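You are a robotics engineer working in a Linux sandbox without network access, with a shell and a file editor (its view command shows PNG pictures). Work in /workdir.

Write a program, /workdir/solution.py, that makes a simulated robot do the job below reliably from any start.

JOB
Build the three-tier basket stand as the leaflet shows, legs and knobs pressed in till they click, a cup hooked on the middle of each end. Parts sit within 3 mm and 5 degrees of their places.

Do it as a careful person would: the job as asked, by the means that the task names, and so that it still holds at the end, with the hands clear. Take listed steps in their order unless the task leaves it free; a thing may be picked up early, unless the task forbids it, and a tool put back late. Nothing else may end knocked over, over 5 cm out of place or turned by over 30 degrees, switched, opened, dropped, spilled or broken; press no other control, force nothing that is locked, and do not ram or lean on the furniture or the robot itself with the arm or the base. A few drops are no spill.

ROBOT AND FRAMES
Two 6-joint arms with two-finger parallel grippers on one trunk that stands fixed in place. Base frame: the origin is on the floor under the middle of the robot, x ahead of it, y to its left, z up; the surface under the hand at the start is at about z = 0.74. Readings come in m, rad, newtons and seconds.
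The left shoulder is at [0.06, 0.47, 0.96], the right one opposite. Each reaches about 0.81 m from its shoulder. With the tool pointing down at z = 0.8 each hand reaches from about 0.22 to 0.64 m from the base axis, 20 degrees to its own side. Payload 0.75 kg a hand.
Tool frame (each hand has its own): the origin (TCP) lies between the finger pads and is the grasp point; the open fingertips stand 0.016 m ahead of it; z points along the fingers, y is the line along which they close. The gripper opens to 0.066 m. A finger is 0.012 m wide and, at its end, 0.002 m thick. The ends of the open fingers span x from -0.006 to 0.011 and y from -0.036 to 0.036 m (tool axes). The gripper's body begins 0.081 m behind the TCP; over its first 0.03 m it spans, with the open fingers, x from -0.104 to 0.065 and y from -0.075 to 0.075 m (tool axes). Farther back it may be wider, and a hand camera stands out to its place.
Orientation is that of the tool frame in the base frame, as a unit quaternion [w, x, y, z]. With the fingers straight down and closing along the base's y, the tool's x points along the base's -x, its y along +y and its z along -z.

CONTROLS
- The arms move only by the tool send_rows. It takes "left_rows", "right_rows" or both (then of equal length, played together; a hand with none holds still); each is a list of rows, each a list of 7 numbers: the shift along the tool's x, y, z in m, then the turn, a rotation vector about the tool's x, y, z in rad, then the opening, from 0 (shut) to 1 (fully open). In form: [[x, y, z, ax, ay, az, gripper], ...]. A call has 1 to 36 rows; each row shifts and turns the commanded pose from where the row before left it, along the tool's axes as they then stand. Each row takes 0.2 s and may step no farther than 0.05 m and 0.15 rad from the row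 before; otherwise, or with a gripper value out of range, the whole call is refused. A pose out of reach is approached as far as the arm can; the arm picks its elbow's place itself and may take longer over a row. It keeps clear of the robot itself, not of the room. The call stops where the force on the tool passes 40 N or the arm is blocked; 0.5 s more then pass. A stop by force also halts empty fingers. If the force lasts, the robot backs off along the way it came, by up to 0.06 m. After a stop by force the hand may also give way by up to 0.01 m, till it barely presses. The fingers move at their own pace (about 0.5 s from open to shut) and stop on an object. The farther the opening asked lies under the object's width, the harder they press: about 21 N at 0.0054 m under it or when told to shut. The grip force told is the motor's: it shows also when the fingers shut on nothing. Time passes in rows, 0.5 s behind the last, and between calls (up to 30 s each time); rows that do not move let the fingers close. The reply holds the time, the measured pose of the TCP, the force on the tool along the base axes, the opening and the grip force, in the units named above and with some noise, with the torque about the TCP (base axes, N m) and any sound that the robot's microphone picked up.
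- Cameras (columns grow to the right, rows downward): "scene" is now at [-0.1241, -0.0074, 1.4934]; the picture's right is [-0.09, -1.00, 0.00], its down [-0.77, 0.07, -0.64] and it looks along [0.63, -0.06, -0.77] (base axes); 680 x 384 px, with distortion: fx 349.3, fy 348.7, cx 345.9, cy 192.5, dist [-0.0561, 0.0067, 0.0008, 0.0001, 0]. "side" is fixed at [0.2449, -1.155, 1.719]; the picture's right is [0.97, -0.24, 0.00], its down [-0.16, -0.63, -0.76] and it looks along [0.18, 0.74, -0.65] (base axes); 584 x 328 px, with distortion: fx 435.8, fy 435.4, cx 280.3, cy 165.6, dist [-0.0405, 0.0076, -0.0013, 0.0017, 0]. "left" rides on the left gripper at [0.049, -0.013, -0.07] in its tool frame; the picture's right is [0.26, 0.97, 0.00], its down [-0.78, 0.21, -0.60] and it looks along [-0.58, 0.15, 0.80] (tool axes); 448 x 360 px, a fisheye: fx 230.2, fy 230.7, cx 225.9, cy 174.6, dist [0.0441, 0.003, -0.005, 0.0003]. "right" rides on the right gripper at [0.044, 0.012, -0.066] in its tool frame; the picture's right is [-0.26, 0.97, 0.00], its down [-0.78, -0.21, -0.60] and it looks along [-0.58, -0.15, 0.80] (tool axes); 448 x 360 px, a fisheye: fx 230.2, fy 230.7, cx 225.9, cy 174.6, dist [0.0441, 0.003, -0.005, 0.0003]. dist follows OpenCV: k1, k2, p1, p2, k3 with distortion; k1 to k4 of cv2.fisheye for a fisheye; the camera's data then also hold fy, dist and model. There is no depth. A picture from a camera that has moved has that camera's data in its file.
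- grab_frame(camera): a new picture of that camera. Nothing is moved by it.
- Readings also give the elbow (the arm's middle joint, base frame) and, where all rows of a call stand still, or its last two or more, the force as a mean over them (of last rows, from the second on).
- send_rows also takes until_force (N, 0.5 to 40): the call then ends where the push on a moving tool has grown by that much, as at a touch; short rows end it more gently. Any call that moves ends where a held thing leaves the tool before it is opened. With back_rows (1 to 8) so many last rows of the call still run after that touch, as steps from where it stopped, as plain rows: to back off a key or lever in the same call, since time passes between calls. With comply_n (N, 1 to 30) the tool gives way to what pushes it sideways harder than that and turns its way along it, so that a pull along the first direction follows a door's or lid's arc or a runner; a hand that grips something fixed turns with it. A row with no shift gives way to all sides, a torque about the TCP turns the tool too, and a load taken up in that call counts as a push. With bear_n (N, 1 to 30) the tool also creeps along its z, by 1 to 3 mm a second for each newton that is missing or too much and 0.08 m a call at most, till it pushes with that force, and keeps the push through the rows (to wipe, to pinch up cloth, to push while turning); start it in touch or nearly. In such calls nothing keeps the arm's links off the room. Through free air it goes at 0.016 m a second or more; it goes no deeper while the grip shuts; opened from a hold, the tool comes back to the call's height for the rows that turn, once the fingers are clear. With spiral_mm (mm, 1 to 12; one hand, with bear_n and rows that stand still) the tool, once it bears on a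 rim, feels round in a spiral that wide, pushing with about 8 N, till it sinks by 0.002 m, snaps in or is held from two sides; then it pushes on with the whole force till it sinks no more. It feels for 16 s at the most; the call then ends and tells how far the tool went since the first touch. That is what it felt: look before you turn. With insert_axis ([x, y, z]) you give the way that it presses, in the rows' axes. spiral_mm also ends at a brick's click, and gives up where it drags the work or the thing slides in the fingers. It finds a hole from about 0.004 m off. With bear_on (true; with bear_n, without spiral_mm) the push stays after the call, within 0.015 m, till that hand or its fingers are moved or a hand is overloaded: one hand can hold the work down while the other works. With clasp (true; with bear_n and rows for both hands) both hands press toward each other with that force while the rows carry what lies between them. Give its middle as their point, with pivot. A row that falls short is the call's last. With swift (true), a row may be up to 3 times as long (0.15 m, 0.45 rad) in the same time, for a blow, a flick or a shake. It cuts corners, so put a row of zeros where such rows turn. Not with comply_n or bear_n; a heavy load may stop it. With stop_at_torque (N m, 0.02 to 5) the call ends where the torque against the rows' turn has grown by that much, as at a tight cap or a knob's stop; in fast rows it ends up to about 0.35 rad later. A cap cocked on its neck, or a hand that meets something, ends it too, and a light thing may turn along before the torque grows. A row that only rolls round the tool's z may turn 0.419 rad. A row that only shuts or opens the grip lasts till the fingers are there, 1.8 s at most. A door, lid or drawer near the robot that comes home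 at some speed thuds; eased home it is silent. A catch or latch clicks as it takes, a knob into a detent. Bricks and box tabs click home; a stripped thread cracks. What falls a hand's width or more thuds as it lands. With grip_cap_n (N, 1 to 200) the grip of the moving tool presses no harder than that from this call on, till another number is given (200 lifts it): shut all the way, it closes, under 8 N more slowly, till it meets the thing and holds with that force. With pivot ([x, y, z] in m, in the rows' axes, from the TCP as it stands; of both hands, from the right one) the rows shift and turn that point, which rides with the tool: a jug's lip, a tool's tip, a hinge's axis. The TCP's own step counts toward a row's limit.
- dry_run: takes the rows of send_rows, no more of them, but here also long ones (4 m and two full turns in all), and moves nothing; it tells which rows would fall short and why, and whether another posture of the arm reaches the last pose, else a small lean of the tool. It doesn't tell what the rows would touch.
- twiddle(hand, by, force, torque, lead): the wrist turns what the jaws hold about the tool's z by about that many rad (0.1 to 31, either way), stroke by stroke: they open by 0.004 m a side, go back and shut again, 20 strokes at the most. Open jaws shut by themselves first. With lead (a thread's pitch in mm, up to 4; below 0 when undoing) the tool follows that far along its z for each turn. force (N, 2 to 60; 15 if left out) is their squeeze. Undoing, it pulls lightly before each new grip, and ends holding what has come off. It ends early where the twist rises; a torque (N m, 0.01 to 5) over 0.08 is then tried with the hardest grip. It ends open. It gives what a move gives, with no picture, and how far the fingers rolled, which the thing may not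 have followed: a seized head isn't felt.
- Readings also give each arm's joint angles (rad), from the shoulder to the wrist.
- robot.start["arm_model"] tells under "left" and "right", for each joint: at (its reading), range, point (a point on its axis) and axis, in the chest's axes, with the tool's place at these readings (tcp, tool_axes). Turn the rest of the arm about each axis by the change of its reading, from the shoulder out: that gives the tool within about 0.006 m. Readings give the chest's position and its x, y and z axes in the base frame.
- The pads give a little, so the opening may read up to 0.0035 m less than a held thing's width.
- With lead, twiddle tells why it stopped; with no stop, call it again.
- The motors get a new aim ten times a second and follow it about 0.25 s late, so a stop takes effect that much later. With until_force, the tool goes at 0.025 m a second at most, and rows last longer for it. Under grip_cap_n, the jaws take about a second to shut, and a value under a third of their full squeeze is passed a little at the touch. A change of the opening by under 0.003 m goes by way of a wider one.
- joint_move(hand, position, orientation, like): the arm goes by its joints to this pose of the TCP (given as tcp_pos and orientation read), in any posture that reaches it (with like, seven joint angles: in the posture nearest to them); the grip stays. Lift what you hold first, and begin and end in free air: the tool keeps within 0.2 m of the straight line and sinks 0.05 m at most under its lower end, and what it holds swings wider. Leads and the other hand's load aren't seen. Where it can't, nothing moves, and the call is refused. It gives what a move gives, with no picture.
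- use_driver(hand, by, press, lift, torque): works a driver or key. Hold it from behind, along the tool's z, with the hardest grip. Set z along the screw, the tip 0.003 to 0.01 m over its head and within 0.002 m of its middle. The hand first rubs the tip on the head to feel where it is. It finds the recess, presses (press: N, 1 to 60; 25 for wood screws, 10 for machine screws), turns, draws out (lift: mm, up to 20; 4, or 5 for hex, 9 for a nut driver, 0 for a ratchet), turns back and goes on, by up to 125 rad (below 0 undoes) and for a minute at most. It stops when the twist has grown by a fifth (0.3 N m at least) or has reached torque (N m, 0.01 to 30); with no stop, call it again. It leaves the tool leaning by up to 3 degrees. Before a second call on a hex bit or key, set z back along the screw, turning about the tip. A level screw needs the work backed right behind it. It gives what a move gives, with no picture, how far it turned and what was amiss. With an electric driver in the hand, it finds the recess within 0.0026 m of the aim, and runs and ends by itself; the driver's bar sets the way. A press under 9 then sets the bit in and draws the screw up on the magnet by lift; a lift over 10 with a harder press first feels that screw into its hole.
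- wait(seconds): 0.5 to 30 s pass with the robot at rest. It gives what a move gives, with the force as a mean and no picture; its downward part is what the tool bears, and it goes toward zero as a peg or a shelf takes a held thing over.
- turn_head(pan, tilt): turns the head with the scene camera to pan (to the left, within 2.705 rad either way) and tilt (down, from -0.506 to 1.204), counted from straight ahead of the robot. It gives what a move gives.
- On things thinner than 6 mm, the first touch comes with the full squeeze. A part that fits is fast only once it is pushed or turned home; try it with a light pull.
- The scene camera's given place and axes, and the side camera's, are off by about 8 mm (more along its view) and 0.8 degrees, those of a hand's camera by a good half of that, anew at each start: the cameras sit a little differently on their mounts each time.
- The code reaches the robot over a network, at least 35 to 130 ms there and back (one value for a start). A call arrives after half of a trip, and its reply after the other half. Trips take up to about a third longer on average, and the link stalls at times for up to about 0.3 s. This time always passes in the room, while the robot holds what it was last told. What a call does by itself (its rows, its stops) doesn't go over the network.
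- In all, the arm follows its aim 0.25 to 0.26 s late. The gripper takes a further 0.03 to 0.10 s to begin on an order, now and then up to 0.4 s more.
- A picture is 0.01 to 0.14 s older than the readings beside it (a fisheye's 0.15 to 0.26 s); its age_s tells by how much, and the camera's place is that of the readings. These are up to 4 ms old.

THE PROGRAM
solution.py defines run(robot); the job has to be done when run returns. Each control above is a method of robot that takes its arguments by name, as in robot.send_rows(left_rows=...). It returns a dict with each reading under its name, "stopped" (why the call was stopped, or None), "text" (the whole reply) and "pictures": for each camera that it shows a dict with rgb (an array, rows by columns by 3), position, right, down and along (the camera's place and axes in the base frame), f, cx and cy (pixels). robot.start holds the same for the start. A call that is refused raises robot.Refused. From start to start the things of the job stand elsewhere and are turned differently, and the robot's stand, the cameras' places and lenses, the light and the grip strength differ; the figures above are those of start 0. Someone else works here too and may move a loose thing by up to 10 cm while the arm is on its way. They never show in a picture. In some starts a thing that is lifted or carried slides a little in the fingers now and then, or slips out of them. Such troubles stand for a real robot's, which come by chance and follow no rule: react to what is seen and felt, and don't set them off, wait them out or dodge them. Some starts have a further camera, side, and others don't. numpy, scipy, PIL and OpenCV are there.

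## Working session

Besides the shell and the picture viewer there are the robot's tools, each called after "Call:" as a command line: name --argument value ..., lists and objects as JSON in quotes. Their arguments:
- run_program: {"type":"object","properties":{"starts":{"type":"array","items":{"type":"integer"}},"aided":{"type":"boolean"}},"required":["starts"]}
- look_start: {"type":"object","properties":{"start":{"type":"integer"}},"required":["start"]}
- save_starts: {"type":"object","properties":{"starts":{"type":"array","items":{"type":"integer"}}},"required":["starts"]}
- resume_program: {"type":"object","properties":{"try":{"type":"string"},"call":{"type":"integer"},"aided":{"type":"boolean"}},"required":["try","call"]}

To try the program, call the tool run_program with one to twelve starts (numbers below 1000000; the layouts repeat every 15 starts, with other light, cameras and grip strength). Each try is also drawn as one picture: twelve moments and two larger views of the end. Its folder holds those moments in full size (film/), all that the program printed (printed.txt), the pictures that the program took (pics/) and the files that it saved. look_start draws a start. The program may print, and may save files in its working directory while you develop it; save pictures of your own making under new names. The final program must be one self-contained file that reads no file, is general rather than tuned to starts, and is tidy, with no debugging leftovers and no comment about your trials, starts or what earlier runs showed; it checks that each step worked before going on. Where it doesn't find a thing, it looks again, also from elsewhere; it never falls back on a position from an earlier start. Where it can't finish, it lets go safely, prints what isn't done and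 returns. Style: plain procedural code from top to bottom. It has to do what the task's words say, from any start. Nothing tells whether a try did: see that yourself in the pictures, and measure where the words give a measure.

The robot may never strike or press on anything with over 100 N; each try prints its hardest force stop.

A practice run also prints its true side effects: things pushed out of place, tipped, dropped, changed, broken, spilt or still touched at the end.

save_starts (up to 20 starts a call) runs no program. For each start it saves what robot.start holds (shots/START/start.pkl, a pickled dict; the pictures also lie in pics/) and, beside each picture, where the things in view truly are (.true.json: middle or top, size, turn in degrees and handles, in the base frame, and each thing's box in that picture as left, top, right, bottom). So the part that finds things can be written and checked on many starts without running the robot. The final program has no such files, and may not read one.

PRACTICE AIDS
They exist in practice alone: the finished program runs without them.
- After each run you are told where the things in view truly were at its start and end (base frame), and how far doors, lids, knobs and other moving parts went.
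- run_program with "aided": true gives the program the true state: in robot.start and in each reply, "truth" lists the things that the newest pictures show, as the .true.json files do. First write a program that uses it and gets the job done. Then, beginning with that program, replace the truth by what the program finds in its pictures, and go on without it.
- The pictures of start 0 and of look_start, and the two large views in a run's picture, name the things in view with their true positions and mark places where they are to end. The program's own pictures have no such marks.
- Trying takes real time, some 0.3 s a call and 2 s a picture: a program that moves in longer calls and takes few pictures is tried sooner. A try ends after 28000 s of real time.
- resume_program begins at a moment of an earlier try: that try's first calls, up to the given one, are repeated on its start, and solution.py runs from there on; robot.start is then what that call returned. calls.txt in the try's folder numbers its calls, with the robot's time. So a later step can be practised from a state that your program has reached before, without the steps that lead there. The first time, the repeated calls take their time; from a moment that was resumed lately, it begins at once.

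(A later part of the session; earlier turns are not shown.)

```bash
cd /workdir && cat src/a_geo* src/b_arm*
```

```text
"""Builds the three-tier basket stand: legs, yellow basket, legs, green basket, knobs, cups."""
import itertools
from types import SimpleNamespace

import cv2
import numpy as np
from scipy.optimize import linear_sum_assignment
from scipy.spatial import ConvexHull
from scipy.spatial.distance import cdist
from scipy.spatial.transform import Rotation

# ---------------------------------------------------------------- geometry

EX, EY, EZ = np.eye(3)


class GiveUp(Exception):
    """A step can't be done."""


class Setback(Exception):
    """A step went wrong and may be tried again."""


def rot(v):
    return cv2.Rodrigues(np.asarray(v, float))[0]


def rot_y(a):
    c, s = np.cos(a), np.sin(a)
    return np.array([[c, 0, s], [0, 1, 0], [-s, 0, c]])


def rot_z(a):
    c, s = np.cos(a), np.sin(a)
    return np.array([[c, -s, 0], [s, c, 0], [0, 0, 1]])


def frame(R=np.eye(3), p=(0, 0, 0)):
    M = np.eye(4)
    M[:3, :3], M[:3, 3] = R, p
    return M


def inv(M):
    return frame(M[:3, :3].T, -M[:3, :3].T @ M[:3, 3])


def app(M, P):
    return np.asarray(P) @ M[:3, :3].T + M[:3, 3]


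def moved(M, v):
    return frame(M[:3, :3], M[:3, 3] + v)


def shift(x):
    """The frame of six numbers: a step and a rotation vector."""
    return frame(rot(x[3:6]), x[:3])


def gap(M):
    return np.r_[M[:3, 3], Rotation.from_matrix(M[:3, :3]).as_rotvec()]


def apart(A, B):
    return np.linalg.norm(A[:3, 3] - B[:3, 3])


def unit(v):
    return v / (np.linalg.norm(v, axis=-1, keepdims=True) + 1e-12)


def heading(v):
    return np.arctan2(v[1], v[0])


def level(M):
    return frame(rot_z(heading(M[:3, 0])), M[:3, 3])


def lean(M):
    return np.arccos(np.clip(M[2, 2], -1, 1))


def pointing(azimuth, tilt, roll=0.0):
    """Tool axes with the fingers tilted from straight down toward the azimuth."""
    return rot_z(azimuth) @ rot_y(np.pi - tilt) @ rot_z(roll)


def fit(f, x, loose, rounds=6, soft=2.5):
    """Robust least squares. f gives residuals in sigmas, loose the sigmas of x about zero."""
    x = np.array(x, float)
    prior = np.diag(1 / np.asarray(loose, float) ** 2)
    for _ in range(rounds):
        r = f(x)
        J = np.array([(f(x + e) - r) / 1e-6 for e in np.eye(len(x)) * 1e-6]).T
        w = 1 / (1 + (r / soft) ** 2)
        H = J.T @ (J * w[:, None]) + prior
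        x -= np.linalg.solve(H, J.T @ (w * r) + prior @ x)
    return x, np.linalg.inv(H), f(x)
# ---------------------------------------------------------------- arms

UPPER_ARM, ELBOW_BEND, FOREARM, HAND = np.hypot(0.3, 0.06), np.arctan2(0.06, 0.3), 0.3, 0.2
LOWEST = np.array([-1.9, -1.3, 0.47, -2.0, 0.22, -2.85])
HIGHEST = np.array([1.9, 1.17, 2.9, 2.0, 2.1, 2.85])
STIFFNESS = np.array([86.0, 265.0, 240.0, 21.0, 78.0, 21.0])
FULL_OPENING = 0.066

robot = None
arms = {}
heard = set()


def chain(arm, q):
    """The tool's frame, and a point on each joint's axis and the axes, at joint angles q."""
    s = arm.side
    waist = rot_z(s * q[0])
    elbow = arm.shoulder + waist @ rot_y(q[1] + ELBOW_BEND)[:, 2] * UPPER_ARM
    fore = waist @ rot_y(q[1] + q[2])
    wrist = elbow + fore[:, 2] * FOREARM
    rolled = fore @ rot_z(s * q[3])
    R = rolled @ rot_y(q[4]) @ rot_z(s * q[5])
    return (frame(R, wrist + R[:, 2] * HAND),
            np.array([arm.shoulder, arm.shoulder, elbow, wrist, wrist, wrist]),
            np.array([s * EZ, waist[:, 1], waist[:, 1], s * fore[:, 2], rolled[:, 1], s * R[:, 2]]))


def fk(arm, q):
    return chain(arm, q)[0]


def ik(arm, M):
    d = M[:3, 3] - M[:3, 2] * HAND - arm.shoulder
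    span = min(np.linalg.norm(d), UPPER_ARM + FOREARM - 1e-5)
    azimuth, slope = heading(d), np.arctan2(np.hypot(d[0], d[1]), d[2])
    a = np.arccos((UPPER_ARM ** 2 + span ** 2 - FOREARM ** 2) / (2 * UPPER_ARM * span))
    b = np.arccos((FOREARM ** 2 + span ** 2 - UPPER_ARM ** 2) / (2 * FOREARM * span))
    W = (rot_z(azimuth) @ rot_y(slope + b)).T @ M[:3, :3]
    roll, pitch = heading(W[:, 2]), lean(W)
    spin = heading(((rot_z(roll) @ rot_y(pitch)).T @ W)[:, 0])
    s = arm.side
    return np.array([s * azimuth, slope - a - ELBOW_BEND, a + b + ELBOW_BEND, s * roll, pitch, s * spin])


def jacobian(arm, q):
    M, points, axes = chain(arm, q)
    return np.vstack([np.cross(axes, M[:3, 3] - points).T, axes.T])


def weight(arm, q):
    """The torque of the arm's own weight on each joint, in N m."""
    M, points, axes = chain(arm, q)
    places = [(1.8, points[2], 2), (1.0, points[3], 3), (0.8, points[3] + 0.1 * M[:3, 2], 6)]
    return sum(9.8 * mass * (np.arange(6) < joints) * (axes[:, 1] * (p - points)[:, 0] - axes[:, 0] * (p - points)[:, 1])
               for mass, p, joints in places)


def misreading(arm, q):
    """By how much the true joint angles exceed the read ones."""
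    return arm.offset + arm.flex * weight(arm, q)


def true_pose(arm, q=None):
    q = arm.q if q is None else q
    return fk(arm, q + misreading(arm, q))


def readings(arm, M):
    """The joint readings at which the tool truly has the pose M."""
    q = ik(arm, M)
    return q - misreading(arm, q - arm.offset)


def reachable(arm, M):
    q = ik(arm, M)
    return np.all((q > LOWEST) & (q < HIGHEST))


def read_pose(reply, hand):
    w, x, y, z = reply[hand + "_orientation"]
    return frame(Rotation.from_quat([x, y, z, w]).as_matrix(), reply[hand + "_tcp_pos"])


def listen(reply):
    """Notes whether the last thing heard of a catch was that it snapped in or popped out."""
    for sound in str(reply.get("heard")).split(","):
        if "snap" in sound:
            heard.add("snap")
        elif "pop" in sound:
            heard.discard("snap")
    return reply


def note(reply):
    """Takes over the readings of a reply."""
    for arm in arms.values():
        arm.q = ik(arm, read_pose(reply, arm.name))
        arm.force = np.array(reply[arm.name + "_force"])
        arm.opening = reply[arm.name + "_opening"]
    return listen(reply)


def play(arm, q):
    """The middle and the half width of the band within which a joint rests off its command."""
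    load = weight(arm, q)
    return (arm.droop - load * [0, 0.00178, 0.0016, 0.009, 0.013, 0],
            arm.drag + [0.004, 0.0035, 0.003, 0.0015, 0.001, 0.003] + np.abs(load) * [0, 0.00075, 0.0005, 0, 0, 0])


def command_for(arm, q, step):
    """The command under which each joint, moving the way of the step, is at q in spite of its friction."""
    middle, band = play(arm, q)
    return q + middle + band * np.clip(step / 0.0015, -1, 1)


def learn_play(arm, step):
    """Corrects the joints' bands by where a step through free air has ended."""
    middle, band = play(arm, arm.q)
    off, moving = arm.command - arm.q - middle, np.abs(step) > 0.002
    error = off - np.where(moving, band * np.sign(step), np.clip(off, -band, band))
    arm.droop = arm.droop + 0.5 * error
    if np.abs(step).max() < 0.06:
        arm.drag = np.clip(arm.drag + 0.1 * moving * np.sign(step) * error, -0.001, 0.005)


def reset_command(arm):
    """Gives the arm a known command, about where it stands."""
    arm.command = arm.q + play(arm, arm.q)[0]
    M = fk(arm, arm.command)
    x, y, z, w = Rotation.from_matrix(M[:3, :3]).as_quat()
    try:
        note(robot.joint_move(hand=arm.name, position=M[:3, 3].tolist(), orientation=[w, x, y, z],
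                              like=np.insert(arm.command, 2, 0).tolist()))
    except robot.Refused:
        arm.command = arm.q


def rows_through(arm, commands, speed):
    """Rows that lead through joint commands, easing in and out; speed in m a second."""
    points = np.array([arm.command] + list(commands))
    fine = np.vstack([np.linspace(a, b, 12, endpoint=False) for a, b in zip(points, points[1:])] + [points[-1:]])
    poses = [fk(arm, q) for q in fine]
    steps = np.array([gap(inv(a) @ b) for a, b in zip(poses, poses[1:])])
    length = np.r_[0, np.cumsum(np.maximum.reduce([np.linalg.norm(steps[:, :3], axis=1), np.full(len(steps), 1e-7),
                                                   np.linalg.norm(steps[:, 3:], axis=1) / 3,
                                                   np.abs(np.diff(fine, axis=0)).max(axis=1) / 4]))]
    count = int(np.ceil(length[-1] / (0.2 * speed)))
    pace = np.r_[0.3, 0.7, np.ones(count - 1), 0.6, 0.25] if count > 2 else np.ones(count)
    at = np.r_[0, np.cumsum(pace)] / pace.sum() * length[-1]
    rows, M = [], poses[0]
    for q in np.array([np.interp(at[1:], length, column) for column in fine.T]).T:
        row = gap(inv(M) @ fk(arm, q)).round(4)
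        rows.append(row.tolist() + [arm.grip])
        M = M @ shift(row)
    return rows


def send(arm, commands, speed=0.2):
    """Leads the command through the joint angles."""
    rows = rows_through(arm, commands, speed) + [[0.0] * 6 + [arm.grip]]
    for first in range(0, len(rows), 36):
        reply = note(robot.send_rows(**{arm.name + "_rows": rows[first:first + 36]}))
        if reply["stopped"]:
            reset_command(arm)
            raise Setback("the %s arm was stopped: %s" % (arm.name, reply["stopped"]))
    arm.command = np.array(commands[-1])
    if apart(fk(arm, arm.q), fk(arm, arm.command)) > 0.06 or np.abs(arm.q - arm.command).max() > 0.3:
        reset_command(arm)
        raise Setback("the %s arm has strayed from its way" % arm.name)


def follow(arm, path, speed=0.2, free=True):
    """Moves along joint angles, taking up each joint's play wherever it turns back."""
    path = [arm.q] + list(path)
    send(arm, [command_for(arm, q, b - a) for a, b in zip(path, path[1:]) for q in (a, b)], speed)
    log("move", arm, path, speed, free)
    if free:
        learn_play(arm, arm.q - path[-2])


def line(arm, goal):
    """Joint angles along the straight way of the tool to a true pose."""
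    start = true_pose(arm)
    x = gap(inv(start) @ goal)
    count = 1 + int(np.linalg.norm(x[:3]) / 0.025 + np.linalg.norm(x[3:]) / 0.2)
    return [readings(arm, start @ shift(x * k / count)) for k in range(1, count + 1)]


def slide(arm, goal, speed=0.05, free=True):
    follow(arm, line(arm, goal), speed, free)


def line_up(arm, goal, back, point, within=0.001):
    """Comes to a true pose in ever shorter steps from behind, till a point of the tool is on its line."""
    for distance in (0.005, 0.0015, 0.0003, -0.0007, -0.0015):
        slide(arm, moved(goal, distance * back))
        off = np.linalg.norm(np.cross(app(true_pose(arm), point) - app(goal, point), back))
        log("lineup", arm, app(true_pose(arm), point) - app(goal, point) - distance * back)
        if distance < 0.002 and off < within:
            break


def trim(arm, goal, along):
    """Takes out the tool's error along one direction."""
    for _ in range(3):
        off = (goal - true_pose(arm))[:3, 3] @ along
        log("lineup", arm, -off * along)
        if abs(off) < 0.0006:
            break
        slide(arm, moved(true_pose(arm), off * along), free=False)


def advance(arm, goal, step=0.0045, lag=0.0045):
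    """Feels its way straight to a true pose. False if something holds the hand back."""
    start = true_pose(arm)
    x, way = gap(inv(start) @ goal), unit((goal - start)[:3, 3])
    count = 1 + int(np.linalg.norm(x[:3]) / step)
    for k in range(1, count + 1):
        M, before = start @ shift(x * k / count), arm.q
        slide(arm, M, 0.04, free=False)
        behind = (M - true_pose(arm))[:3, 3] @ way
        log("advance", arm, (true_pose(arm) - M)[:3, 3])
        if behind > lag:
            return False
        if behind < lag / 2:
            learn_play(arm, arm.q - before)
    return True


def pushing(arm, q, step, force):
    """The command under which the tool, coming to q by the step, pushes with a force."""
    return command_for(arm, q, step) + force @ jacobian(arm, q)[:3] / STIFFNESS


def press(arm, q, force):
    """Bears straight down with so many newtons on what the hand touches at the joint angles q."""
    sinking = np.linalg.lstsq(jacobian(arm, q), [0, 0, -0.002, 0, 0, 0], rcond=None)[0]
    send(arm, [pushing(arm, q, sinking, -force * EZ)], 0.03)


def stir(arm, M, radius, force):
    """Circles round a true pose while bearing down, so that a peg on a rim finds its hole."""
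    inward = unit((arm.shoulder - M[:3, 3]) * [1, 1, 0])
    steps = [radius * rot_z(k * np.pi / 3) @ inward for k in range(7)] + [np.zeros(3)]
    path = [arm.q] + [readings(arm, moved(M, step)) for step in steps]
    send(arm, [pushing(arm, b, b - a, 200 * step - force * EZ) for a, b, step in zip(path, path[1:], steps)], 0.03)
    log("stir", arm, (true_pose(arm) - M)[:3, 3])


def sink(arm, goal, force):
    """Lowers the hand to a true pose, circling with a light force where it sticks. False if it stays stuck."""
    for radius in (0.002, 0.003, 0.004):
        if advance(arm, goal, 0.0032, 0.0035) or "snap" in heard:
            return True
        stir(arm, moved(goal, (true_pose(arm) - goal)[2, 3] * EZ), radius, force)
    return advance(arm, goal, 0.0032, 0.0035) or "snap" in heard


def relax(arm):
    send(arm, [arm.q + play(arm, arm.q)[0]], 0.04)


def set_grip(arm, opening):
    grip = float(np.clip(opening / FULL_OPENING, 0, 1))
    if grip != arm.grip:
        arm.grip = grip
        note(robot.send_rows(**{arm.name + "_rows": [[0.0] * 6 + [grip]] * 3}))


def other(arm):
    return arms["left" if arm.name == "right" else "right"]


def camera_frame(picture):
    u, _, vt = np.linalg.svd(np.array([picture["right"], picture["down"], picture["along"]], float).T)
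    return frame(u @ vt, picture["position"])


def begin(the_robot):
    global robot
    robot = the_robot
    start = robot.start
    for name, side in (("left", -1), ("right", 1)):
        mount = inv(read_pose(start, name)) @ camera_frame(start["pictures"][name])
        arms[name] = SimpleNamespace(
            name=name, side=side, grip=1.0, held=None, offset=np.zeros(6), flex=np.zeros(6), droop=np.zeros(6),
            drag=np.zeros(6), shoulder=np.add(start["arm_model"][name]["point"][1], start["chest position"]),
            stated_mount=mount, mount=mount, lens=start["pictures"][name], grey=np.ones(3))
    note(start)
    for arm in arms.values():
        reset_command(arm)
```

```bash
cd /workdir && cat src/c_vi* src/d_cal*
```

```text
# ---------------------------------------------------------------- pictures

def project(lens, P):
    x, y, z = np.moveaxis(np.asarray(P, float), -1, 0)
    k = lens["dist"]
    if lens["model"] == "fisheye":
        r = np.hypot(x, y) + 1e-12
        t = np.arctan2(r, z)
        t2 = t * t
        s = t * (1 + t2 * (k[0] + t2 * (k[1] + t2 * (k[2] + t2 * k[3])))) / r
        u, v = x * s, y * s
    else:
        a, b = x / z, y / z
        r2 = a * a + b * b
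        s = 1 + r2 * (k[0] + r2 * (k[1] + r2 * k[4]))
        u = a * s + 2 * k[2] * a * b + k[3] * (r2 + 2 * a * a)
        v = b * s + k[2] * (r2 + 2 * b * b) + 2 * k[3] * a * b
    return np.stack([lens["f"] * u + lens["cx"], lens["fy"] * v + lens["cy"]], -1)


def rays(lens, uv):
    """Unit directions of pixels, in the camera's axes."""
    want = (np.asarray(uv, float) - [lens["cx"], lens["cy"]]) / [lens["f"], lens["fy"]]
    flat = want.copy()
    for _ in range(12):
        r = np.linalg.norm(flat, axis=-1, keepdims=True) + 1e-12
        if lens["model"] == "fisheye":
            D = np.concatenate([flat / r * np.sin(r), np.cos(r)], -1)
        else:
            D = np.concatenate([flat, np.ones_like(r)], -1)
        flat += want - (project(lens, D) - [lens["cx"], lens["cy"]]) / [lens["f"], lens["fy"]]
    return unit(D)


def pixels(image, uv):
    """The image's values at fractional pixels."""
    flat = np.asarray(uv, np.float32).reshape(-1, 2)
    grid = np.pad(flat, ((0, -len(flat) % 256), (0, 0))).reshape(-1, 256, 2)
    out = cv2.remap(image, grid, None, cv2.INTER_LINEAR, borderMode=cv2.BORDER_REPLICATE)
    return out.reshape((-1,) + image.shape[2:])[:len(flat)].reshape(np.shape(uv)[:-1] + image.shape[2:])


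def in_picture(picture, P, margin=6):
    uv = project(picture, P)
    height, width = picture["rgb"].shape[:2]
    return (P[..., 2] > 0.01) & np.all((uv > margin) & (uv < [width - margin, height - margin]), -1)


def paint(picture, colour):
    """How strongly each pixel has a part's colour."""
    r, g, b = np.moveaxis(picture["rgb"].astype(np.float32), 2, 0)
    return np.maximum(0, {"pink": np.minimum(r - g, 2.6 * (b - g) + 12), "yellow": np.minimum(r, g) - 1.55 * b,
                          "green": g - np.maximum(r, b), "blue": b - np.maximum(r, g)}[colour])


def grab(camera):
    return listen(robot.grab_frame(camera=camera))["pictures"][camera]


def balanced(picture, grey):
    """A picture without the colour cast that makes grey things look so."""
    return dict(picture, rgb=np.clip(picture["rgb"] * (grey.mean() / grey) + 0.5, 0, 255).astype(np.uint8))


def snap(arm):
    """A picture of the hand's camera, with the joint readings that belong to it."""
    picture = balanced(grab(arm.name), arm.grey)
    picture.update(hand=arm.name, q=ik(arm, camera_frame(picture) @ inv(arm.stated_mount)), opening=arm.opening)
    return picture


def eye(picture):
    """Where a picture was truly taken from."""
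    if "eye" in picture:
        return picture["eye"]
    if "hand" not in picture:
        return camera_frame(picture)
    arm = arms[picture["hand"]]
    return true_pose(arm, picture["q"]) @ arm.mount


def edge_normals(lens, M, P, D):
    """Pixels of edge points P that run along D, and the normals of the edges there."""
    uv = project(lens, app(M, P))
    along = unit(project(lens, app(M, P + D * 1e-4)) - uv)
    return uv, np.stack([-along[..., 1], along[..., 0]], -1)


def parabola_top(a, b, c):
    return np.clip(0.5 * (a - c) / (a - 2 * b + c - 1e-9), -1, 1)


def steepest(image, uv, n, reach):
    """How far along n the image rises most, and by how much."""
    s = np.arange(-reach - 1.5, reach + 1.6, 0.5)
    A = pixels(image, uv[:, None] + s[:, None] * n[:, None])
    rise = (A[:, 4:] - A[:, :-4] + A[:, 3:-1] - A[:, 1:-3]) / 3
    m, i = np.arange(len(uv)), rise[:, 1:-1].argmax(1) + 1
    return s[2:-2][i] + 0.5 * parabola_top(rise[m, i - 1], rise[m, i], rise[m, i + 1]), rise[m, i]


# ---------------------------------------------------------------- seeing baskets

RIM = 0.035
HALF = np.array([0.1005, 0.0705])
TUBES = np.array([[a * 0.091, b * 0.061, RIM] for a in (-1, 1) for b in (-1, 1)])
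GRID, GRID_PITCH, GRID_HEIGHT = np.array([13, 10]), np.array([0.012263, 0.013026]), 0.0044
WALL = np.array([0.0986, 0.0686])
SLOT_ROWS = [(s * WALL[0] * EX + 0.0177 * EZ + np.outer(np.arange(8) - 3.5, 0.01102 * EY), EY) for s in (-1, 1)] + \
            [(s * WALL[1] * EY + 0.0177 * EZ + np.outer(np.arange(13) - 6, 0.01137 * EX), EX) for s in (-1, 1)]
PATCH_STEP = 0.0006


def patch_grid(w, h):
    return np.meshgrid(np.arange(-w, w + 1) * PATCH_STEP, np.arange(-h, h + 1) * PATCH_STEP)


def stencil(w, h, distance):
    image = np.clip(distance(*patch_grid(w, h)) / PATCH_STEP + 0.5, 0, 1)
    return cv2.GaussianBlur(image.astype(np.float32), (0, 0), 1.1)


HOLE_STENCIL = stencil(10, 10, lambda x, y: np.maximum(abs(x), abs(y)) - 0.0031)
SLOT_STENCIL = stencil(9, 22, lambda x, y: np.maximum(abs(x) - 0.0027, abs(y) - 0.009))
TUBE_STENCIL = stencil(15, 15, lambda x, y: np.hypot(x, y) - 0.006)
TUBE_MASK = (np.hypot(*patch_grid(15, 15)) < 0.0085).astype(np.float32)


def floor_holes(extra=0):
    cells = np.mgrid[-extra:GRID[0] + extra, -extra:GRID[1] + extra].reshape(2, -1).T
    return cells, np.c_[(cells - (GRID - 1) / 2) * GRID_PITCH, np.full(len(cells), GRID_HEIGHT)]


def match(picture, image, M, centres, e1, e2, template, reach, mask=None, slant=0.3):
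    """Seeks a flat mark near each centre; gives the numbers of those found and their pixels."""
    view = unit(inv(M)[:3, 3] - centres)
    tried = np.flatnonzero(in_picture(picture, app(M, centres)) & (abs(view @ np.cross(e1, e2)) > slant))
    if not len(tried):
        return tried, np.zeros((0, 2))
    x, y = patch_grid(template.shape[1] // 2 + reach, template.shape[0] // 2 + reach)
    spread = (x[..., None] * e1 + y[..., None] * e2) @ M[:3, :3].T
    patches = pixels(image, project(picture, app(M, centres[tried])[:, None, None] + spread))
    score = cv2.matchTemplate(patches.reshape(-1, x.shape[1]), template, cv2.TM_CCOEFF_NORMED, mask=mask)
    k = 2 * reach + 1
    score = np.pad(np.nan_to_num(score, posinf=0, neginf=0), ((0, template.shape[0] - 1), (0, 0)))
    score = score.reshape(len(tried), -1, k)[:, :k]
    m = np.arange(len(tried))
    j, i = np.unravel_index(score.reshape(len(tried), -1).argmax(1), (k, k))
    good = (np.minimum(i, j) > 0) & (np.maximum(i, j) < k - 1) & (score[m, j, i] > 0.72) & (patches.std((1, 2)) > 2.5)
    m, i, j = m[good], i[good], j[good]
    a = i - reach + parabola_top(score[m, j, i - 1], score[m, j, i], score[m, j, i + 1])
    b = j - reach + parabola_top(score[m, j - 1, i], score[m, j, i], score[m, j + 1, i])
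    found = centres[tried[m]] + PATCH_STEP * (a[:, None] * e1 + b[:, None] * e2)
    return tried[m], project(picture, app(M, found))


def basket_marks(picture, image, M, reach):
    """Floor holes (kind 0), tube mouths (1) and wall slots (2): places, pixels and kinds."""
    sets = [(floor_holes()[1], EX, EY, HOLE_STENCIL, reach, None, 0.3), (TUBES, EX, EY, TUBE_STENCIL, reach + 1, TUBE_MASK, 0.3)]
    sets += [(centres, along, EZ, SLOT_STENCIL, reach, None, 0.5) for centres, along in SLOT_ROWS]
    found = [match(picture, image, M, *s) for s in sets]
    return (np.vstack([s[0][i] for s, (i, _) in zip(sets, found)]), np.vstack([uv for _, uv in found]),
            np.concatenate([np.full(len(i), min(n, 2)) for n, (i, _) in enumerate(found)]))


def pose_from_marks(picture, M, P, uv, sigma, soft=2.5, loose=(0.03,) * 3 + (0.1,) * 3):
    x, cov, r = fit(lambda x: ((project(picture, app(M @ shift(x), P)) - uv) / sigma).ravel(), np.zeros(6), loose, soft=soft)
    return M @ shift(x), cov, np.hypot(*r.reshape(-1, 2).T) < 3


def lock_on(picture, image, guess):
    """From a rough pose: grows a match of the floor's grid, then finds where the grid begins."""
    cells, holes = floor_holes(4)
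    seeds = []
    for phase in itertools.product((0, 0.5), repeat=2):
        trial = guess @ frame(p=[*(phase * GRID_PITCH), 0])
        found = holes[match(picture, image, trial, holes, EX, EY, HOLE_STENCIL, 7)[0]]
        if len(found) >= 8:
            company = (np.linalg.norm(found[:, None] - found, axis=2) < 0.02).sum(1)
            merit = company - 10 * np.linalg.norm(found - found.mean(0), axis=1)
            seeds.append((merit.max(), trial, found[merit.argmax()]))
    if not seeds:
        return None
    _, M, seed = max(seeds, key=lambda s: s[0])
    for radius in (0.02, 0.035, 0.06, 0.2):
        near = np.flatnonzero(np.linalg.norm(holes - seed, axis=1) < radius)
        i, uv = match(picture, image, M, holes[near], EX, EY, HOLE_STENCIL, 7 if radius < 0.05 else 5)
        if len(i) < 4:
            return None
        M, _, good = pose_from_marks(picture, M, holes[near[i]], uv, 0.35, soft=7)
    got = cells[near[i[good]]]
    shifts = np.mgrid[-4:5, -4:5].reshape(2, -1).T
    votes = np.array([np.all((got >= d) & (got < d + GRID), 1).sum() for d in shifts])
    trials = []
    for d, vote in zip(shifts, votes):
        if vote >= votes.max() - 2:
            trial = M @ frame(p=[*(d * GRID_PITCH), 0])
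            kind = basket_marks(picture, image, trial, 3)[2]
            doubt = 4 * np.tanh((apart(trial, guess) / 0.012) ** 2)
            trials.append((vote + 6 * (kind == 1).sum() + 0.5 * (kind == 2).sum() - doubt, trial))
    return max(trials, key=lambda t: t[0])[1]


def see_basket(picture, colour, guess):
    """A basket's pose in the camera's frame, from a guess of its pose in the room; or None."""
    image = paint(picture, colour)
    M = lock_on(picture, image, inv(eye(picture)) @ guess)
    if M is None:
        return None
    for reach in (5, 3):
        P, uv, kind = basket_marks(picture, image, M, reach)
        if len(P) < 10:
            return None
        M, cov, good = pose_from_marks(picture, M, P, uv, np.array([0.35, 0.3, 0.8])[kind, None])
    count = [int((good & (kind == k)).sum()) for k in range(3)]
    return SimpleNamespace(picture=picture, colour=colour, pose=M, cov=cov, count=count, surprise=apart(eye(picture) @ M, guess))
# ---------------------------------------------------------------- calibration

FINGER_OUTLINE = np.array([[0.01405, 0.04446, -0.012], [0.00883, 0.03342, 0.01368],
                           [-0.00108, 0.033, 0.01273], [-0.01778, 0.03749, -0.035]])
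TABLE_HEIGHT, MAT_THICKNESS = 0.74, 0.009


def finger_edges():
    points, directions = [], []
    for s in (-1, 1):
        corners = FINGER_OUTLINE * [1, s, 1]
        for a, b, n in zip(corners, corners[1:], (8, 4, 14)):
            points.append(np.linspace(a, b, n + 2)[1:-1])
            directions.append(np.tile(s * unit(b - a), (n, 1)))
    return np.vstack(points), np.vstack(directions)


def find_mount(arm, pictures):
    """Finds where the camera sits on the hand, from the outline of the open fingers."""
    image = np.mean([p["rgb"].mean(2) for p in pictures], 0).astype(np.float32)
    P, D = finger_edges()
    stated = arm.stated_mount
    n = edge_normals(arm.lens, inv(stated), P, D)[1]
    steps = np.mgrid[-28:29:1.5, -20:21:1.5, -28:29:1.5].reshape(3, -1).T / 1000
    uv = project(arm.lens, app(inv(stated), P[::2] - steps[:, None]))
    dark = np.clip(1.6 - cv2.GaussianBlur(image, (0, 0), 1) / (0.45 * np.percentile(image, 70)), 0, 1)
    step = steps[(pixels(dark, uv - 3 * n[::2]) - pixels(dark, uv + 3 * n[::2])).sum(1).argmax()]
    x = np.r_[step, 0, 0, 0]

    def mount(x):
        return frame(stated[:3, :3] @ rot(x[3:]), stated[:3, 3] + x[:3])

    for reach in (7, 4, 2, 2):
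        uv, n = edge_normals(arm.lens, inv(mount(x)), P, D)
        edge = uv + n * steepest(image, uv, n, reach)[0][:, None]
        x, cov, r = fit(lambda x: ((project(arm.lens, app(inv(mount(x)), P)) - edge) * n).sum(1) / (0.2 * reach),
                        x, [0.015] * 3 + [0.005] * 3)
    arm.mount = arm.finger_mount = mount(x)
    return np.median(np.abs(r)) < 1.5


def calibrate(sightings):
    """Fits the joints' misreadings, the cameras' mounts and the baskets' places to all sightings."""
    names = sorted({s.colour for s in sightings})
    first = {name: level(baskets[name].pose) for name in names}
    seen = []
    for s in sightings:
        arm, q = arms[s.picture["hand"]], s.picture["q"]
        noise = 2 * s.cov + np.diag([0.0004] * 3 + [0.0025] * 3) ** 2
        seen.append((arm, q, weight(arm, q), s, np.linalg.cholesky(np.linalg.inv(noise)).T))

    def unpack(x):
        for k, arm in enumerate(arms.values()):
            y = x[18 * k:18 * k + 18]
            arm.offset, arm.flex, arm.mount = y[:6], y[6:12], arm.finger_mount @ shift(y[12:])
        for k, name in enumerate(names):
            dx, dy, turn = x[37 + 3 * k:40 + 3 * k]
            baskets[name].pose = frame(first[name][:3, :3] @ rot_z(turn),
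                                       [*(first[name][:2, 3] + [dx, dy]), TABLE_HEIGHT + MAT_THICKNESS + x[36]])

    def residuals(x):
        unpack(x)
        return np.concatenate([scale @ gap(inv(fk(arm, q + arm.offset + arm.flex * load) @ arm.mount @ s.pose)
                                           @ baskets[s.colour].pose) for arm, q, load, s, scale in seen])

    loose = ([0.03, 0.015, 0.015, 0.05, 0.03, 0.05] + [1e-6, 0.0005, 0.0005, 0.005, 0.005, 1e-6]
             + [0.0004, 0.0004, 0.0008] + [0.004] * 3) * 2 + [0.004] + [0.05, 0.05, 0.3] * len(names)
    x = fit(residuals, np.zeros(len(loose)), loose, rounds=3, soft=60)[0]
    x, _, r = fit(residuals, x, loose, rounds=4)
    unpack(x)
    return np.linalg.norm(r.reshape(-1, 6), axis=1)
```

```bash
cd /workdir && cat src/e_plan* src/f_small*
```

```text
# ---------------------------------------------------------------- the parts and the room

LEG_LENGTH, PEG_LENGTH, TIER = 0.086, 0.012, 0.095
CUP_HALF, CUP_HEIGHT, HOOK_REACH = np.array([0.0175, 0.025]), 0.045, 0.0255
BOUNDS = {"leg": ([-0.01, -0.01, 0], [0.01, 0.01, LEG_LENGTH]), "knob": ([-0.01, -0.01, 0], [0.01, 0.01, 0.03]),
          "cup": ([-CUP_HALF[0], -CUP_HALF[1], 0], [HOOK_REACH, CUP_HALF[1], CUP_HEIGHT]),
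          "basket": ([*-HALF, 0], [*HALF, RIM]), "holder": ([-0.012, -0.012, 0], [0.012, 0.012, 0.013])}

parts = []
baskets = {}
scenery = []

MAP_STEP = 0.003
MAP = np.stack(np.meshgrid(np.arange(0.16, 0.86, MAP_STEP), np.arange(-0.74, 0.74, MAP_STEP), indexing="ij"), -1)
bench = SimpleNamespace(top=TABLE_HEIGHT + MAT_THICKNESS, table=None, mat=np.ones(MAP.shape[:2], bool))


def map_cell(P):
    cell = np.clip(np.round((P[..., :2] - MAP[0, 0]) / MAP_STEP).astype(int), 0, np.subtract(MAP.shape[:2], 1))
    return cell[..., 0], cell[..., 1]


def ground(P):
    """The height of the mat or the table under places."""
    return bench.top - MAT_THICKNESS * ~bench.mat[map_cell(P)]


def floor_under(P):
    """The height of what lies open from above at places: the table, the mat or a basket's floor."""
    height = ground(P)
    for M in (b.pose for b in baskets.values() if b.pose is not None):
        inside = (np.abs((P[..., :2] - M[:2, 3]) @ M[:2, :2]) < WALL).all(-1)
        height = np.where(inside, np.maximum(height, M[2, 3] + GRID_HEIGHT), height)
    return height


def lattice(low, high, step):
    axes = [np.linspace(a, b, 1 + int(np.ceil((b - a) / step))) for a, b in zip(low, high)]
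    return np.stack(np.meshgrid(*axes), -1).reshape(-1, 3)


def balls(centres, radius):
    return np.c_[centres, np.full(len(centres), radius)]


def open_box(half, height, step):
    P = lattice([*-half, 0.002], [*half, height - 0.002], step)
    return balls(P[(P[:, 2] < 0.003) | np.any(np.abs(P[:, :2]) > half - 1e-4, axis=1)], 0.002)


BALLS = {"leg": balls(lattice([0, 0, 0.008], [0, 0, 0.078], 0.008), 0.009),
         "knob": balls(lattice([0, 0, 0.008], [0, 0, 0.021], 0.008), 0.01),
         "cup": np.vstack([open_box(CUP_HALF - 0.002, CUP_HEIGHT, 0.01),
                           balls(lattice([0.023, -0.01, 0.03], [0.023, 0.01, 0.042], 0.007), 0.003)]),
         "basket": np.vstack([open_box(WALL, RIM, 0.011), balls(TUBES - 0.007 * EZ, 0.008)]),
         "holder": balls(lattice([-0.005, -0.005, 0.008], [0.005, 0.005, 0.008], 0.01), 0.0055)}


DECK_FRONT, DECK_TOP = 0.185, 0.84
ROBOT_BODY = np.vstack([balls(lattice([DECK_FRONT - 0.03, -0.55, DECK_TOP - 0.03], [DECK_FRONT - 0.03, 0.55, DECK_TOP - 0.03], 0.02), 0.03),
                        balls([[0.06, -0.47, 0.89], [0.06, 0.47, 0.89]], 0.13)])


def new_part(kind, pose, colour=None):
    part = SimpleNamespace(kind=kind, pose=pose, colour=colour, name=(colour + " " if colour else "") + kind, fitted=False)
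    parts.append(part)
    return part


def placed(shape, pose):
    return np.c_[app(pose, shape[:, :3]), shape[:, 3]]


def known(*without):
    """The parts that are in no hand and whose places are known."""
    left_out = list(without) + [arm.held for arm in arms.values()]
    return [p for p in parts if p.pose is not None and not any(p is x for x in left_out)]


def obstacles(*without):
    """Balls that cover what stands in the room."""
    return np.vstack([ROBOT_BODY] + scenery + [placed(BALLS[p.kind], p.pose) for p in known(*without)])


def spacing(some, others):
    """The least gap between two sets of balls; below zero where they overlap."""
    return (cdist(some[:, :3], others[:, :3]) - some[:, 3:] - others[:, 3]).min()


def box(low, high):
    """The six planes of a box; a point's height over the highest is its distance."""
    return np.c_[np.vstack([np.eye(3), -np.eye(3)]), np.r_[np.negative(high), low]]


def box_corners(low, high):
    return np.array(list(itertools.product(*zip(low, high))), float)


def finger(opening, s):
    planes = np.array([[1, 0, 0.2, -0.0122], [-1, 0, 0.35, -0.0067], [0, s, 0.42, -0.0082 - opening / 2],
                       [0, -s, 0, opening / 2], [0, 0, 1, -0.015], [0, 0, -1, -0.081]])
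    return planes / np.linalg.norm(planes[:, :3], axis=1, keepdims=True)


HAND_BOXES = [([-0.104, -0.075, -0.125], [0.065, 0.075, -0.081]), ([0.03, -0.025, -0.081], [0.06, 0.025, -0.06]),
              ([-0.045, -0.045, -0.24], [0.045, 0.045, -0.125])]
HAND_PLANES = [box(*b) for b in HAND_BOXES]
HAND_CORNERS = np.vstack([box_corners(*b) for b in HAND_BOXES])
BODY_MARGIN = 0.004
CUP_BOXES = [([*-CUP_HALF, 0], [*CUP_HALF, CUP_HEIGHT]), ([0, -0.014, 0.03], [HOOK_REACH, 0.014, CUP_HEIGHT])]


def clearance(M, opening, room, load=None):
    """How far the hand at a true pose stays from the room; load is a held part and its pose in the tool."""
    P = app(inv(M), room[:, :3])
    near = np.abs(P + [0, 0, 0.06]).max(1) - room[:, 3] < (0.21 if load is None or load[0].kind != "basket" else 0.33)
    P, radius = np.c_[P[near], np.ones(near.sum())], room[near, 3]
    shapes = [finger(opening, 1), finger(opening, -1)] + [p + [0, 0, 0, -BODY_MARGIN] for p in HAND_PLANES]
    corners = [HAND_CORNERS, box_corners([-0.002, -opening / 2, 0.015], [0.01, opening / 2, 0.015])]
    if load is not None:
        shapes += [box(*bounds) @ inv(load[1]) for bounds in (CUP_BOXES if load[0].kind == "cup" else [BOUNDS[load[0].kind]])]
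        corners.append(app(load[1], box_corners(*BOUNDS[load[0].kind])))
    corners = app(M, np.vstack(corners))
    heights = corners[:, 2] - np.where(corners[:, 0] < DECK_FRONT, DECK_TOP, ground(corners))
    return ((np.array(shapes) @ P.T).max(1) - radius).min(initial=heights.min())


def arm_balls(arm, M):
    """Balls that cover an arm whose tool has the true pose M."""
    points = chain(arm, ik(arm, M))[1]
    return np.vstack([balls(np.linspace(points[2], points[3], 7), 0.05), balls(np.linspace(points[3], M[:3, 3], 6), 0.05),
                      balls(app(M, HAND_CORNERS[:8] * [0.7, 0.7, 1]), 0.04)])


def surroundings(arm):
    """Balls that cover the room and the other arm with its load."""
    partner, M = other(arm), true_pose(other(arm))
    load = [] if partner.held is None else [placed(BALLS[partner.held.kind], M @ partner.in_hand)]
    return np.vstack([obstacles(), arm_balls(partner, M)] + load)


def load_of(arm):
    return None if arm.held is None else (arm.held, arm.in_hand)


# ---------------------------------------------------------------- planning

PAD, FINGERTIP, NAIL, NAIL_END = np.array([[0.003, 0, 0], [0.004, 0, 0.0095], [0.004, 0, 0.011], [0.007, 0, 0.0135]])


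def hold(point, azimuth, tilt, width, opening, cost, at=PAD, rough=False):
    """A grasp: the tool's pose in the part's frame, the width held, and the opening with which to come and go.

    A rough one is good only for carrying a fallen part into the open.
    """
    R = pointing(azimuth, tilt)
    return SimpleNamespace(pose=frame(R, point - R @ at), at=at, width=width, opening=opening, cost=cost, rough=rough)


def askew_hold(azimuth, tilt):
    """A rough grasp of a lying knob from any side."""
    askew = abs(np.sin(azimuth))
    grasp = hold(np.array([0.0197 - 0.0047 * askew ** 3, 0, 0.001]), azimuth, tilt, 0.02 + 0.01 * askew, 0.032 + 0.012 * askew,
                 1 + 0.5 * abs(np.sin(2 * azimuth)), NAIL, True)
    grasp.pose = frame(rot_y(-np.pi / 2)) @ grasp.pose
    return grasp


ACROSS, ALONG = (-np.pi / 2, np.pi / 2), (0, np.pi)
GRASPS = {
    "leg": [hold(0.052 * EZ, 0, t, 0.016, 0.034, abs(t - 0.5)) for t in np.arange(0.2, 1.11, 0.1)]
    + [hold(0.052 * EZ, 0, t, 0.016, 0.03, 1.5, NAIL) for t in np.arange(0.8, 1.61, 0.1)]
    + [hold(z * EZ, 0, s * t, 0.02, 0.026, 2 + 20 * abs(z - 0.043), NAIL, True)
       for z in (0.006, 0.024, 0.043, 0.064, 0.079) for s in (-1, 1) for t in np.linspace(0.6, 2.54, 9)],
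    "knob": [hold(0.0197 * EZ, 0, t, 0.02, 0.038, 0.5 * abs(t - 0.4), FINGERTIP) for t in np.arange(0, 1.61, 0.1)]
    + [hold(0.0197 * EZ, 0, t, 0.02, 0.034, 1.2, FINGERTIP) for t in (-1.5, -1.3, -1.1, -0.9, -0.7)]
    + [askew_hold(a, t) for a in np.arange(16) * np.pi / 8 for t in (0, 0.35, 0.65, 0.8, 0.95)],
    "basket": [hold([x, s * WALL[1], 0.027], a, t, 0.0027, 0.026, 6 * abs(x) + 0.3 * t)
               for x in (-0.05, -0.025, 0, 0.025, 0.05) for s in (-1, 1) for a in ALONG for t in (0, 0.2, 0.4, 0.6)]
    + [hold([s * WALL[0], y, 0.027], a, t, 0.0027, 0.026, 0.3 + 6 * abs(y) + 0.3 * t)
       for y in (-0.02, 0, 0.02) for s in (-1, 1) for a in ACROSS for t in (0, 0.2, 0.4, 0.6)],
    "cup": [hold([-0.004 * t * np.cos(a), 0, 0.033], a, t, 0.05, 0.066, 0.3 * t) for a in ALONG for t in (0, 0.2, 0.4, 0.6, 0.8, 0.95, 1.1)]
    + [hold([0.004, -0.006 * t * np.sin(a), 0.036], a, t, 0.043, 0.06, 0.3 + 0.3 * abs(t) + (t < 0), FINGERTIP)
       for a in ACROSS for t in (-0.7, -0.6, -0.5, 0, 0.2, 0.4, 0.5, 0.6, 0.7, 0.8, 0.95, 1.1)]
    + [hold([0, 0, 0.025], a, t, width, 0.066, 2, FINGERTIP) for azimuths, width in ((ALONG, 0.05), (ACROSS, 0.036))
       for a in azimuths for t in (-2.7, -2.3, -1.9, -1.5, -1.1, 1.0, 1.3, 1.45, 1.6, 2.0, 2.4, 2.75, 3.1)],
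}
SPINS = {"leg": 36, "knob": 36, "basket": 2, "cup": 1}


def strain(arm, M):
    """How awkward a true pose is for an arm; infinite if it is out of reach."""
    q = ik(arm, M)
    room = np.minimum(q - LOWEST, HIGHEST - q)
    if room.min() < 0:
        return np.inf
    return 0.25 * q[3] ** 2 + 0.03 * q[5] ** 2 + np.exp(-room / 0.12).sum()


def backed(M, distance):
    return moved(M, -distance * M[:3, 2])


def best_stance(arm, part, grasp, pose, room):
    """The cost and the part's pose, of all that look alike, at which a grasp is easiest."""
    count, best = SPINS[part.kind], (np.inf, None)
    if grasp.rough and lean(pose) < 0.5:
        return best
    alike = pose @ np.array([frame(rot_z(2 * np.pi * k / count)) for k in range(count)])
    tools = alike @ grasp.pose
    upright = np.flatnonzero((tools[:, 2, 2] < 0.1) & (abs(tools[:, 2, 1]) < 0.5))
    for cost, k in sorted((strain(arm, tools[k]) + 3 * abs(tools[k, 2, 1]), k) for k in upright):
        if cost >= best[0]:
            break
        M = tools[k]
        ways = [M, backed(M, 0.025), backed(M, 0.05), moved(M, 0.025 * EZ)]
        if clearance(M, grasp.opening, room) > 0.001:
            free = min(clearance(W, grasp.opening, room) for W in ways)
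            cost = max(strain(arm, W) for W in ways) + 3 * abs(M[2, 1]) + 3 * np.exp(-free / 0.003)
            if free > 0.001 and cost < best[0]:
                best = cost, alike[k]
    return best


def holds(part):
    """Each hand with each grasp of a part."""
    return [SimpleNamespace(arm=arm, grasp=grasp, cost=grasp.cost, stance=None) for arm in arms.values() for grasp in GRASPS[part.kind]]


def present_hold(arm):
    grasp = SimpleNamespace(pose=inv(arm.in_hand), opening=arm.grasp.opening, rough=arm.grasp.rough)
    return SimpleNamespace(arm=arm, grasp=grasp, cost=0, stance=None)


def serving(choices, part, pose, room):
    """Those of some holds that serve at a pose of the part too, the easiest first. Each keeps its first stance."""
    found = []
    for c in choices:
        cost, stance = best_stance(c.arm, part, c.grasp, pose, room)
        if stance is not None:
            found.append(SimpleNamespace(arm=c.arm, grasp=c.grasp, cost=c.cost + cost, stance=stance if c.stance is None else c.stance))
    return sorted(found, key=lambda c: c.cost)


def free_way(arm, path, room, ends, margin):
    """Whether a way keeps the margin from the room; less will do near ends that have less."""
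    for a, b in zip(path, path[1:]):
        for q in np.linspace(a, b, 2 + int(np.abs(b - a).max() / 0.035))[1:]:
            M = true_pose(arm, q)
            wanted = min(least + 0.25 * np.linalg.norm(M[:3, 3] - place) for place, least in ends)
            if clearance(M, arm.opening, room, load_of(arm)) < min(wanted, margin):
                return False
    return True


def plan_way(arm, goal):
    """Joint angles that lead through free air to the goal's, or None."""
    room, ends, detours = surroundings(arm), [], []
    for q in (arm.q, goal):
        M = true_pose(arm, q)
        ends.append((M[:3, 3], clearance(M, arm.opening, room, load_of(arm)) - 0.004))
        inward = unit((arm.shoulder - M[:3, 3]) * [1, 1, 0])
        stops = [moved(M, up * EZ + back * inward) for up in (0, 0.04, 0.09, 0.15, 0.23, 0.3) for back in (0, 0.05, 0.12, 0.2)]
        stops += [backed(M, 0.06), moved(backed(M, 0.06), 0.1 * EZ), frame(pointing(heading(-inward), 0.7), M[:3, 3] + 0.2 * EZ)]
        detours.append([q] + [readings(arm, stop) for stop in stops[1:] if reachable(arm, stop)])
    narrowest = np.clip(min(ends[0][1], ends[1][1]) + 0.003, -0.002, 0.003)
    for margin in (0.022, 0.012, 0.005, narrowest) if ends[1][1] > -0.006 else ():
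        outs = [q for q in detours[0] if free_way(arm, [arm.q, q], room, ends, margin)]
        ins = [q for q in detours[1] if free_way(arm, [q, goal], room, ends, margin)]
        paths = [[arm.q, a, b, goal] for a in outs for b in ins]
        for path in sorted(paths, key=lambda p: np.linalg.norm(np.diff(p, axis=0) * [1, 1, 1, 0.3, 0.5, 0.2], axis=1).sum()):
            if free_way(arm, path[1:3], room, ends, margin):
                return [b for a, b in zip(path, path[1:]) if np.any(a != b)]
    return None


def reach(arm, M):
    """Moves the tool round whatever is in the way to a true pose. False if there is no way."""
    goal = readings(arm, M)
    path = plan_way(arm, goal) if reachable(arm, M) else None
    if path is not None:
        follow(arm, path or [goal])
    return path is not None


def travel(arm, M):
    if not reach(arm, M):
        raise Setback("the %s hand finds no free way" % arm.name)


def park(arm):
    rest = frame(pointing(arm.side * 0.3, 0), [0.33, -arm.side * 0.45, 1.05])
    if apart(true_pose(arm), rest) > 0.03:
        travel(arm, rest)


def seat(basket, corner):
    """The pose of a leg or knob in a basket's tube."""
    return basket.pose @ frame(p=TUBES[corner] - PEG_LENGTH * EZ)


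def empty_corners(basket):
    return [c for c in range(4) if all(apart(p.pose, seat(basket, c)) > 0.005 for p in parts if p.fitted)]


def hanger(basket, end):
    """The pose of a cup that hangs on the middle of a basket's end."""
    return basket.pose @ frame(rot_z(np.pi * (end > 0)), [end * (HALF[0] + CUP_HALF[0] + 0.0005), 0, RIM - 0.0428])
# ---------------------------------------------------------------- seeing small parts

def lathe(*profile):
    a = np.arange(24) * np.pi / 12
    return np.vstack([np.c_[r * np.cos(a), r * np.sin(a), np.full(24, z)] for r, z in profile])


def rounded_box(half, radius, *heights):
    return np.array([[x * (half[0] - radius + radius * np.cos(a)), y * (half[1] - radius + radius * np.sin(a)), z]
                     for x in (-1, 1) for y in (-1, 1) for a in np.linspace(0, np.pi / 2, 4) for z in heights])


def solid(*clouds, hollow=None):
    """A shape made of convex pieces: their planes, and points on its edges with direction, length and both faces' normals."""
    planes, samples = [], []
    for cloud in clouds + (() if hollow is None else (hollow,)):
        hull = ConvexHull(cloud)
        if cloud is not hollow:
            planes.append(np.unique(hull.equations.round(6), axis=0))
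        for f, g in ((f, g) for f, near in enumerate(hull.neighbors) for g in near if f < g):
            a, b = cloud[np.intersect1d(hull.simplices[f], hull.simplices[g])]
            normals = hull.equations[[f, g], :3]
            if cloud is hollow:
                if min(a[2], b[2]) < cloud[:, 2].max() - 1e-6:
                    continue
                normals = [EZ, -EZ] if normals[0] @ normals[1] < 0.9999 else [EZ, EZ]
            if normals[0] @ normals[1] < 0.9999:
                count = int(np.ceil(np.linalg.norm(b - a) / 0.003))
                samples += [[a + (b - a) * (k + 0.5) / count, (b - a) / count, *normals] for k in range(count)]
    return SimpleNamespace(planes=planes, samples=np.array(samples))


SHAPES = {
    "leg": solid(lathe((0.003, 0), (0.0055, 0.0025), (0.0055, 0.012)), lathe((0.01, 0.012), (0.01, 0.014)),
                 lathe((0.008, 0.014), (0.008, 0.072)), lathe((0.0055, 0.072), (0.0055, 0.0835), (0.003, 0.086))),
    "knob": solid(lathe((0.0033, 0), (0.0056, 0.0025), (0.0056, 0.012)),
                  lathe((0.0097, 0.012), (0.0098, 0.024), (0.0076, 0.0285), (0.0045, 0.03))),
    "holder": solid(lathe((0.012, 0), (0.012, 0.013)), hollow=lathe((0.006, 0), (0.006, 0.013))),
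    "cup": solid(rounded_box(CUP_HALF, 0.005, 0, 0.0428), box_corners([0.0155, -0.014, 0.0428], [HOOK_REACH, 0.014, CUP_HEIGHT]),
                 box_corners([0.0235, -0.014, 0.03], [HOOK_REACH, 0.014, 0.0428]), hollow=rounded_box(CUP_HALF - 0.002, 0.003, 0, 0.0428)),
    "basket": solid(box_corners([*-HALF, 0], [*HALF, GRID_HEIGHT]),
                    *[box_corners([*(s * corner * HALF), 0], [*(s * HALF - 0.003 * s * (corner > 0)), RIM])
                      for s in (-1, 1) for corner in (np.array([1, -1]), np.array([-1, 1]))]),
}


def behind(planes, origin, P, slack=0.0003):
    """Whether a convex piece lies between the origin and each point."""
    start = (planes[:, :3] @ origin + planes[:, 3] + slack)[:, None]
    rise = planes[:, :3] @ (P - origin).T
    t = -start / np.where(np.abs(rise) < 1e-12, 1e-12, rise)
    return np.where(rise < 0, t, 0).max(0, initial=0) < np.where(rise >= 0, t, 1).min(0, initial=1)


def in_sight(picture, P, things):
    """Whether points are in a picture, and hidden neither by the fingers nor by the things."""
    E = eye(picture)
    seen = in_picture(picture, app(inv(E), P))
    screens = [(thing.pose, SHAPES[thing.kind].planes) for thing in things if thing.pose is not None]
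    if "hand" in picture:
        screens.append((E @ inv(arms[picture["hand"]].mount), [finger(picture["opening"], s) for s in (-1, 1)]))
    for M, pieces in screens:
        for planes in pieces:
            seen[seen] = ~behind(planes, app(inv(M), E[:3, 3]), app(inv(M), P[seen]))
    return seen


def outline(picture, kind, pose, things):
    """The visible points of a part's edges in its own frame, their steps along the edge, and which lie on its contour."""
    P, D, N1, N2 = np.moveaxis(SHAPES[kind].samples, 1, 0)
    camera = app(inv(pose), eye(picture)[:3, 3])
    a, b = ((camera - P) * N1).sum(1) > 0, ((camera - P) * N2).sum(1) > 0
    seen = (a != b) | (a & b & ((N1 * N2).sum(1) < 0.5))
    for planes in SHAPES[kind].planes:
        seen[seen] = ~behind(planes, camera, P[seen] + 0.0004 * unit(N1 + N2)[seen], slack=0)
    between = [t for t in things if t.pose is not None and np.linalg.norm(t.pose[:3, 3] - pose[:3, 3]) < 0.25]
    seen[seen] = in_sight(picture, app(pose, P[seen]), between)
    return P[seen], D[seen], (a != b)[seen]


def edge_fields(picture):
    """Adds to a picture its colour gradient's tensor, and the same as a direction with a strength up to one."""
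    if "tensor" not in picture:
        image = cv2.GaussianBlur(np.log(picture["rgb"] + np.float32(25)), (0, 0), 0.8)
        tint = image - image.mean(2, keepdims=True)
        gx, gy = (cv2.Sobel(image + tint, cv2.CV_32F, *d, scale=0.125) for d in ((1, 0), (0, 1)))
        xx, yy, xy = (gx * gx).sum(2), (gy * gy).sum(2), (gx * gy).sum(2)
        picture["tensor"] = np.dstack([xx - yy, 2 * xy])
        picture["grain"] = picture["tensor"] / (xx + yy + 0.03 ** 2)[..., None]
    return picture


def doubled(n):
    return np.stack([n[..., 0] ** 2 - n[..., 1] ** 2, 2 * n[..., 0] * n[..., 1]], -1)


def agreement(pictures, kind, poses, things):
    """How well the pictures' edges follow a part's at each of several poses near the first: about 0 for nothing, 1 at best."""
    total, length = np.zeros(len(poses)), 0.02
    for picture in pictures:
        P, D, contour = outline(picture, kind, poses[0], things)
        if len(P):
            M = inv(eye(picture)) @ np.array(poses)
            n = edge_normals(picture, M[0], P, D)[1]
            weights = np.linalg.norm(np.cross(D, unit(inv(M[0])[:3, 3] - P)), axis=1) * np.where(contour, 1, 0.5)
            uv = project(picture, P @ M[:, :3, :3].transpose(0, 2, 1) + M[:, None, :3, 3])
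            total += (pixels(edge_fields(picture)["grain"], uv) * doubled(n)).sum(2) @ weights
            length += weights.sum()
    return total / length


def nearest_edges(picture, uv, n, reach):
    """How far along n an edge lies from each pixel, and how clear it is."""
    s = np.arange(-reach - 0.5, reach + 0.6, 0.5)
    A = (pixels(edge_fields(picture)["tensor"], uv[:, None] + s[:, None] * n[:, None]) * doubled(n)[:, None]).sum(2)
    A = np.sqrt(np.maximum(A, 0))
    clear = A[:, 1:-1] / (A[:, 1:-1] + 0.03) * ((A[:, 1:-1] > A[:, :-2]) & (A[:, 1:-1] >= A[:, 2:]))
    m, i = np.arange(len(uv)), (clear / (1 + 0.5 * (s[1:-1] / reach) ** 2)).argmax(1) + 1
    return s[i] + 0.5 * parabola_top(A[m, i - 1], A[m, i], A[m, i + 1]), clear[m, i - 1]


def refine(pictures, kind, pose, things, loose, axes=None, reaches=(3, 2, 2)):
    """Draws a part's pose to the pictures' edges; loose tells how freely it may shift and turn along the axes."""
    axes = frame(p=app(pose, np.mean(BOUNDS[kind], 0))) if axes is None else axes
    x, base = np.zeros(6), inv(axes) @ pose
    for reach in reaches:
        matches = []
        for picture in pictures:
            P, D, contour = outline(picture, kind, axes @ shift(x) @ base, things)
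            if len(P):
                M = inv(eye(picture)) @ axes
                uv, n = edge_normals(picture, M @ shift(x) @ base, P, D)
                off, clear = nearest_edges(picture, uv, n, reach)
                scale = clear * np.sqrt(np.linalg.norm(D, axis=1) / 0.003) * np.where(contour, 1, 0.7) / (0.35 * reach)
                matches.append((picture, M, app(base, P), uv + n * off[:, None], n * scale[:, None]))
        if matches:
            x = fit(lambda x: np.concatenate([((project(picture, app(M @ shift(x), P)) - edge) * n).sum(1)
                                              for picture, M, P, edge, n in matches]), x, loose, rounds=2, soft=1.2)[0]
    return axes @ shift(x) @ base
```

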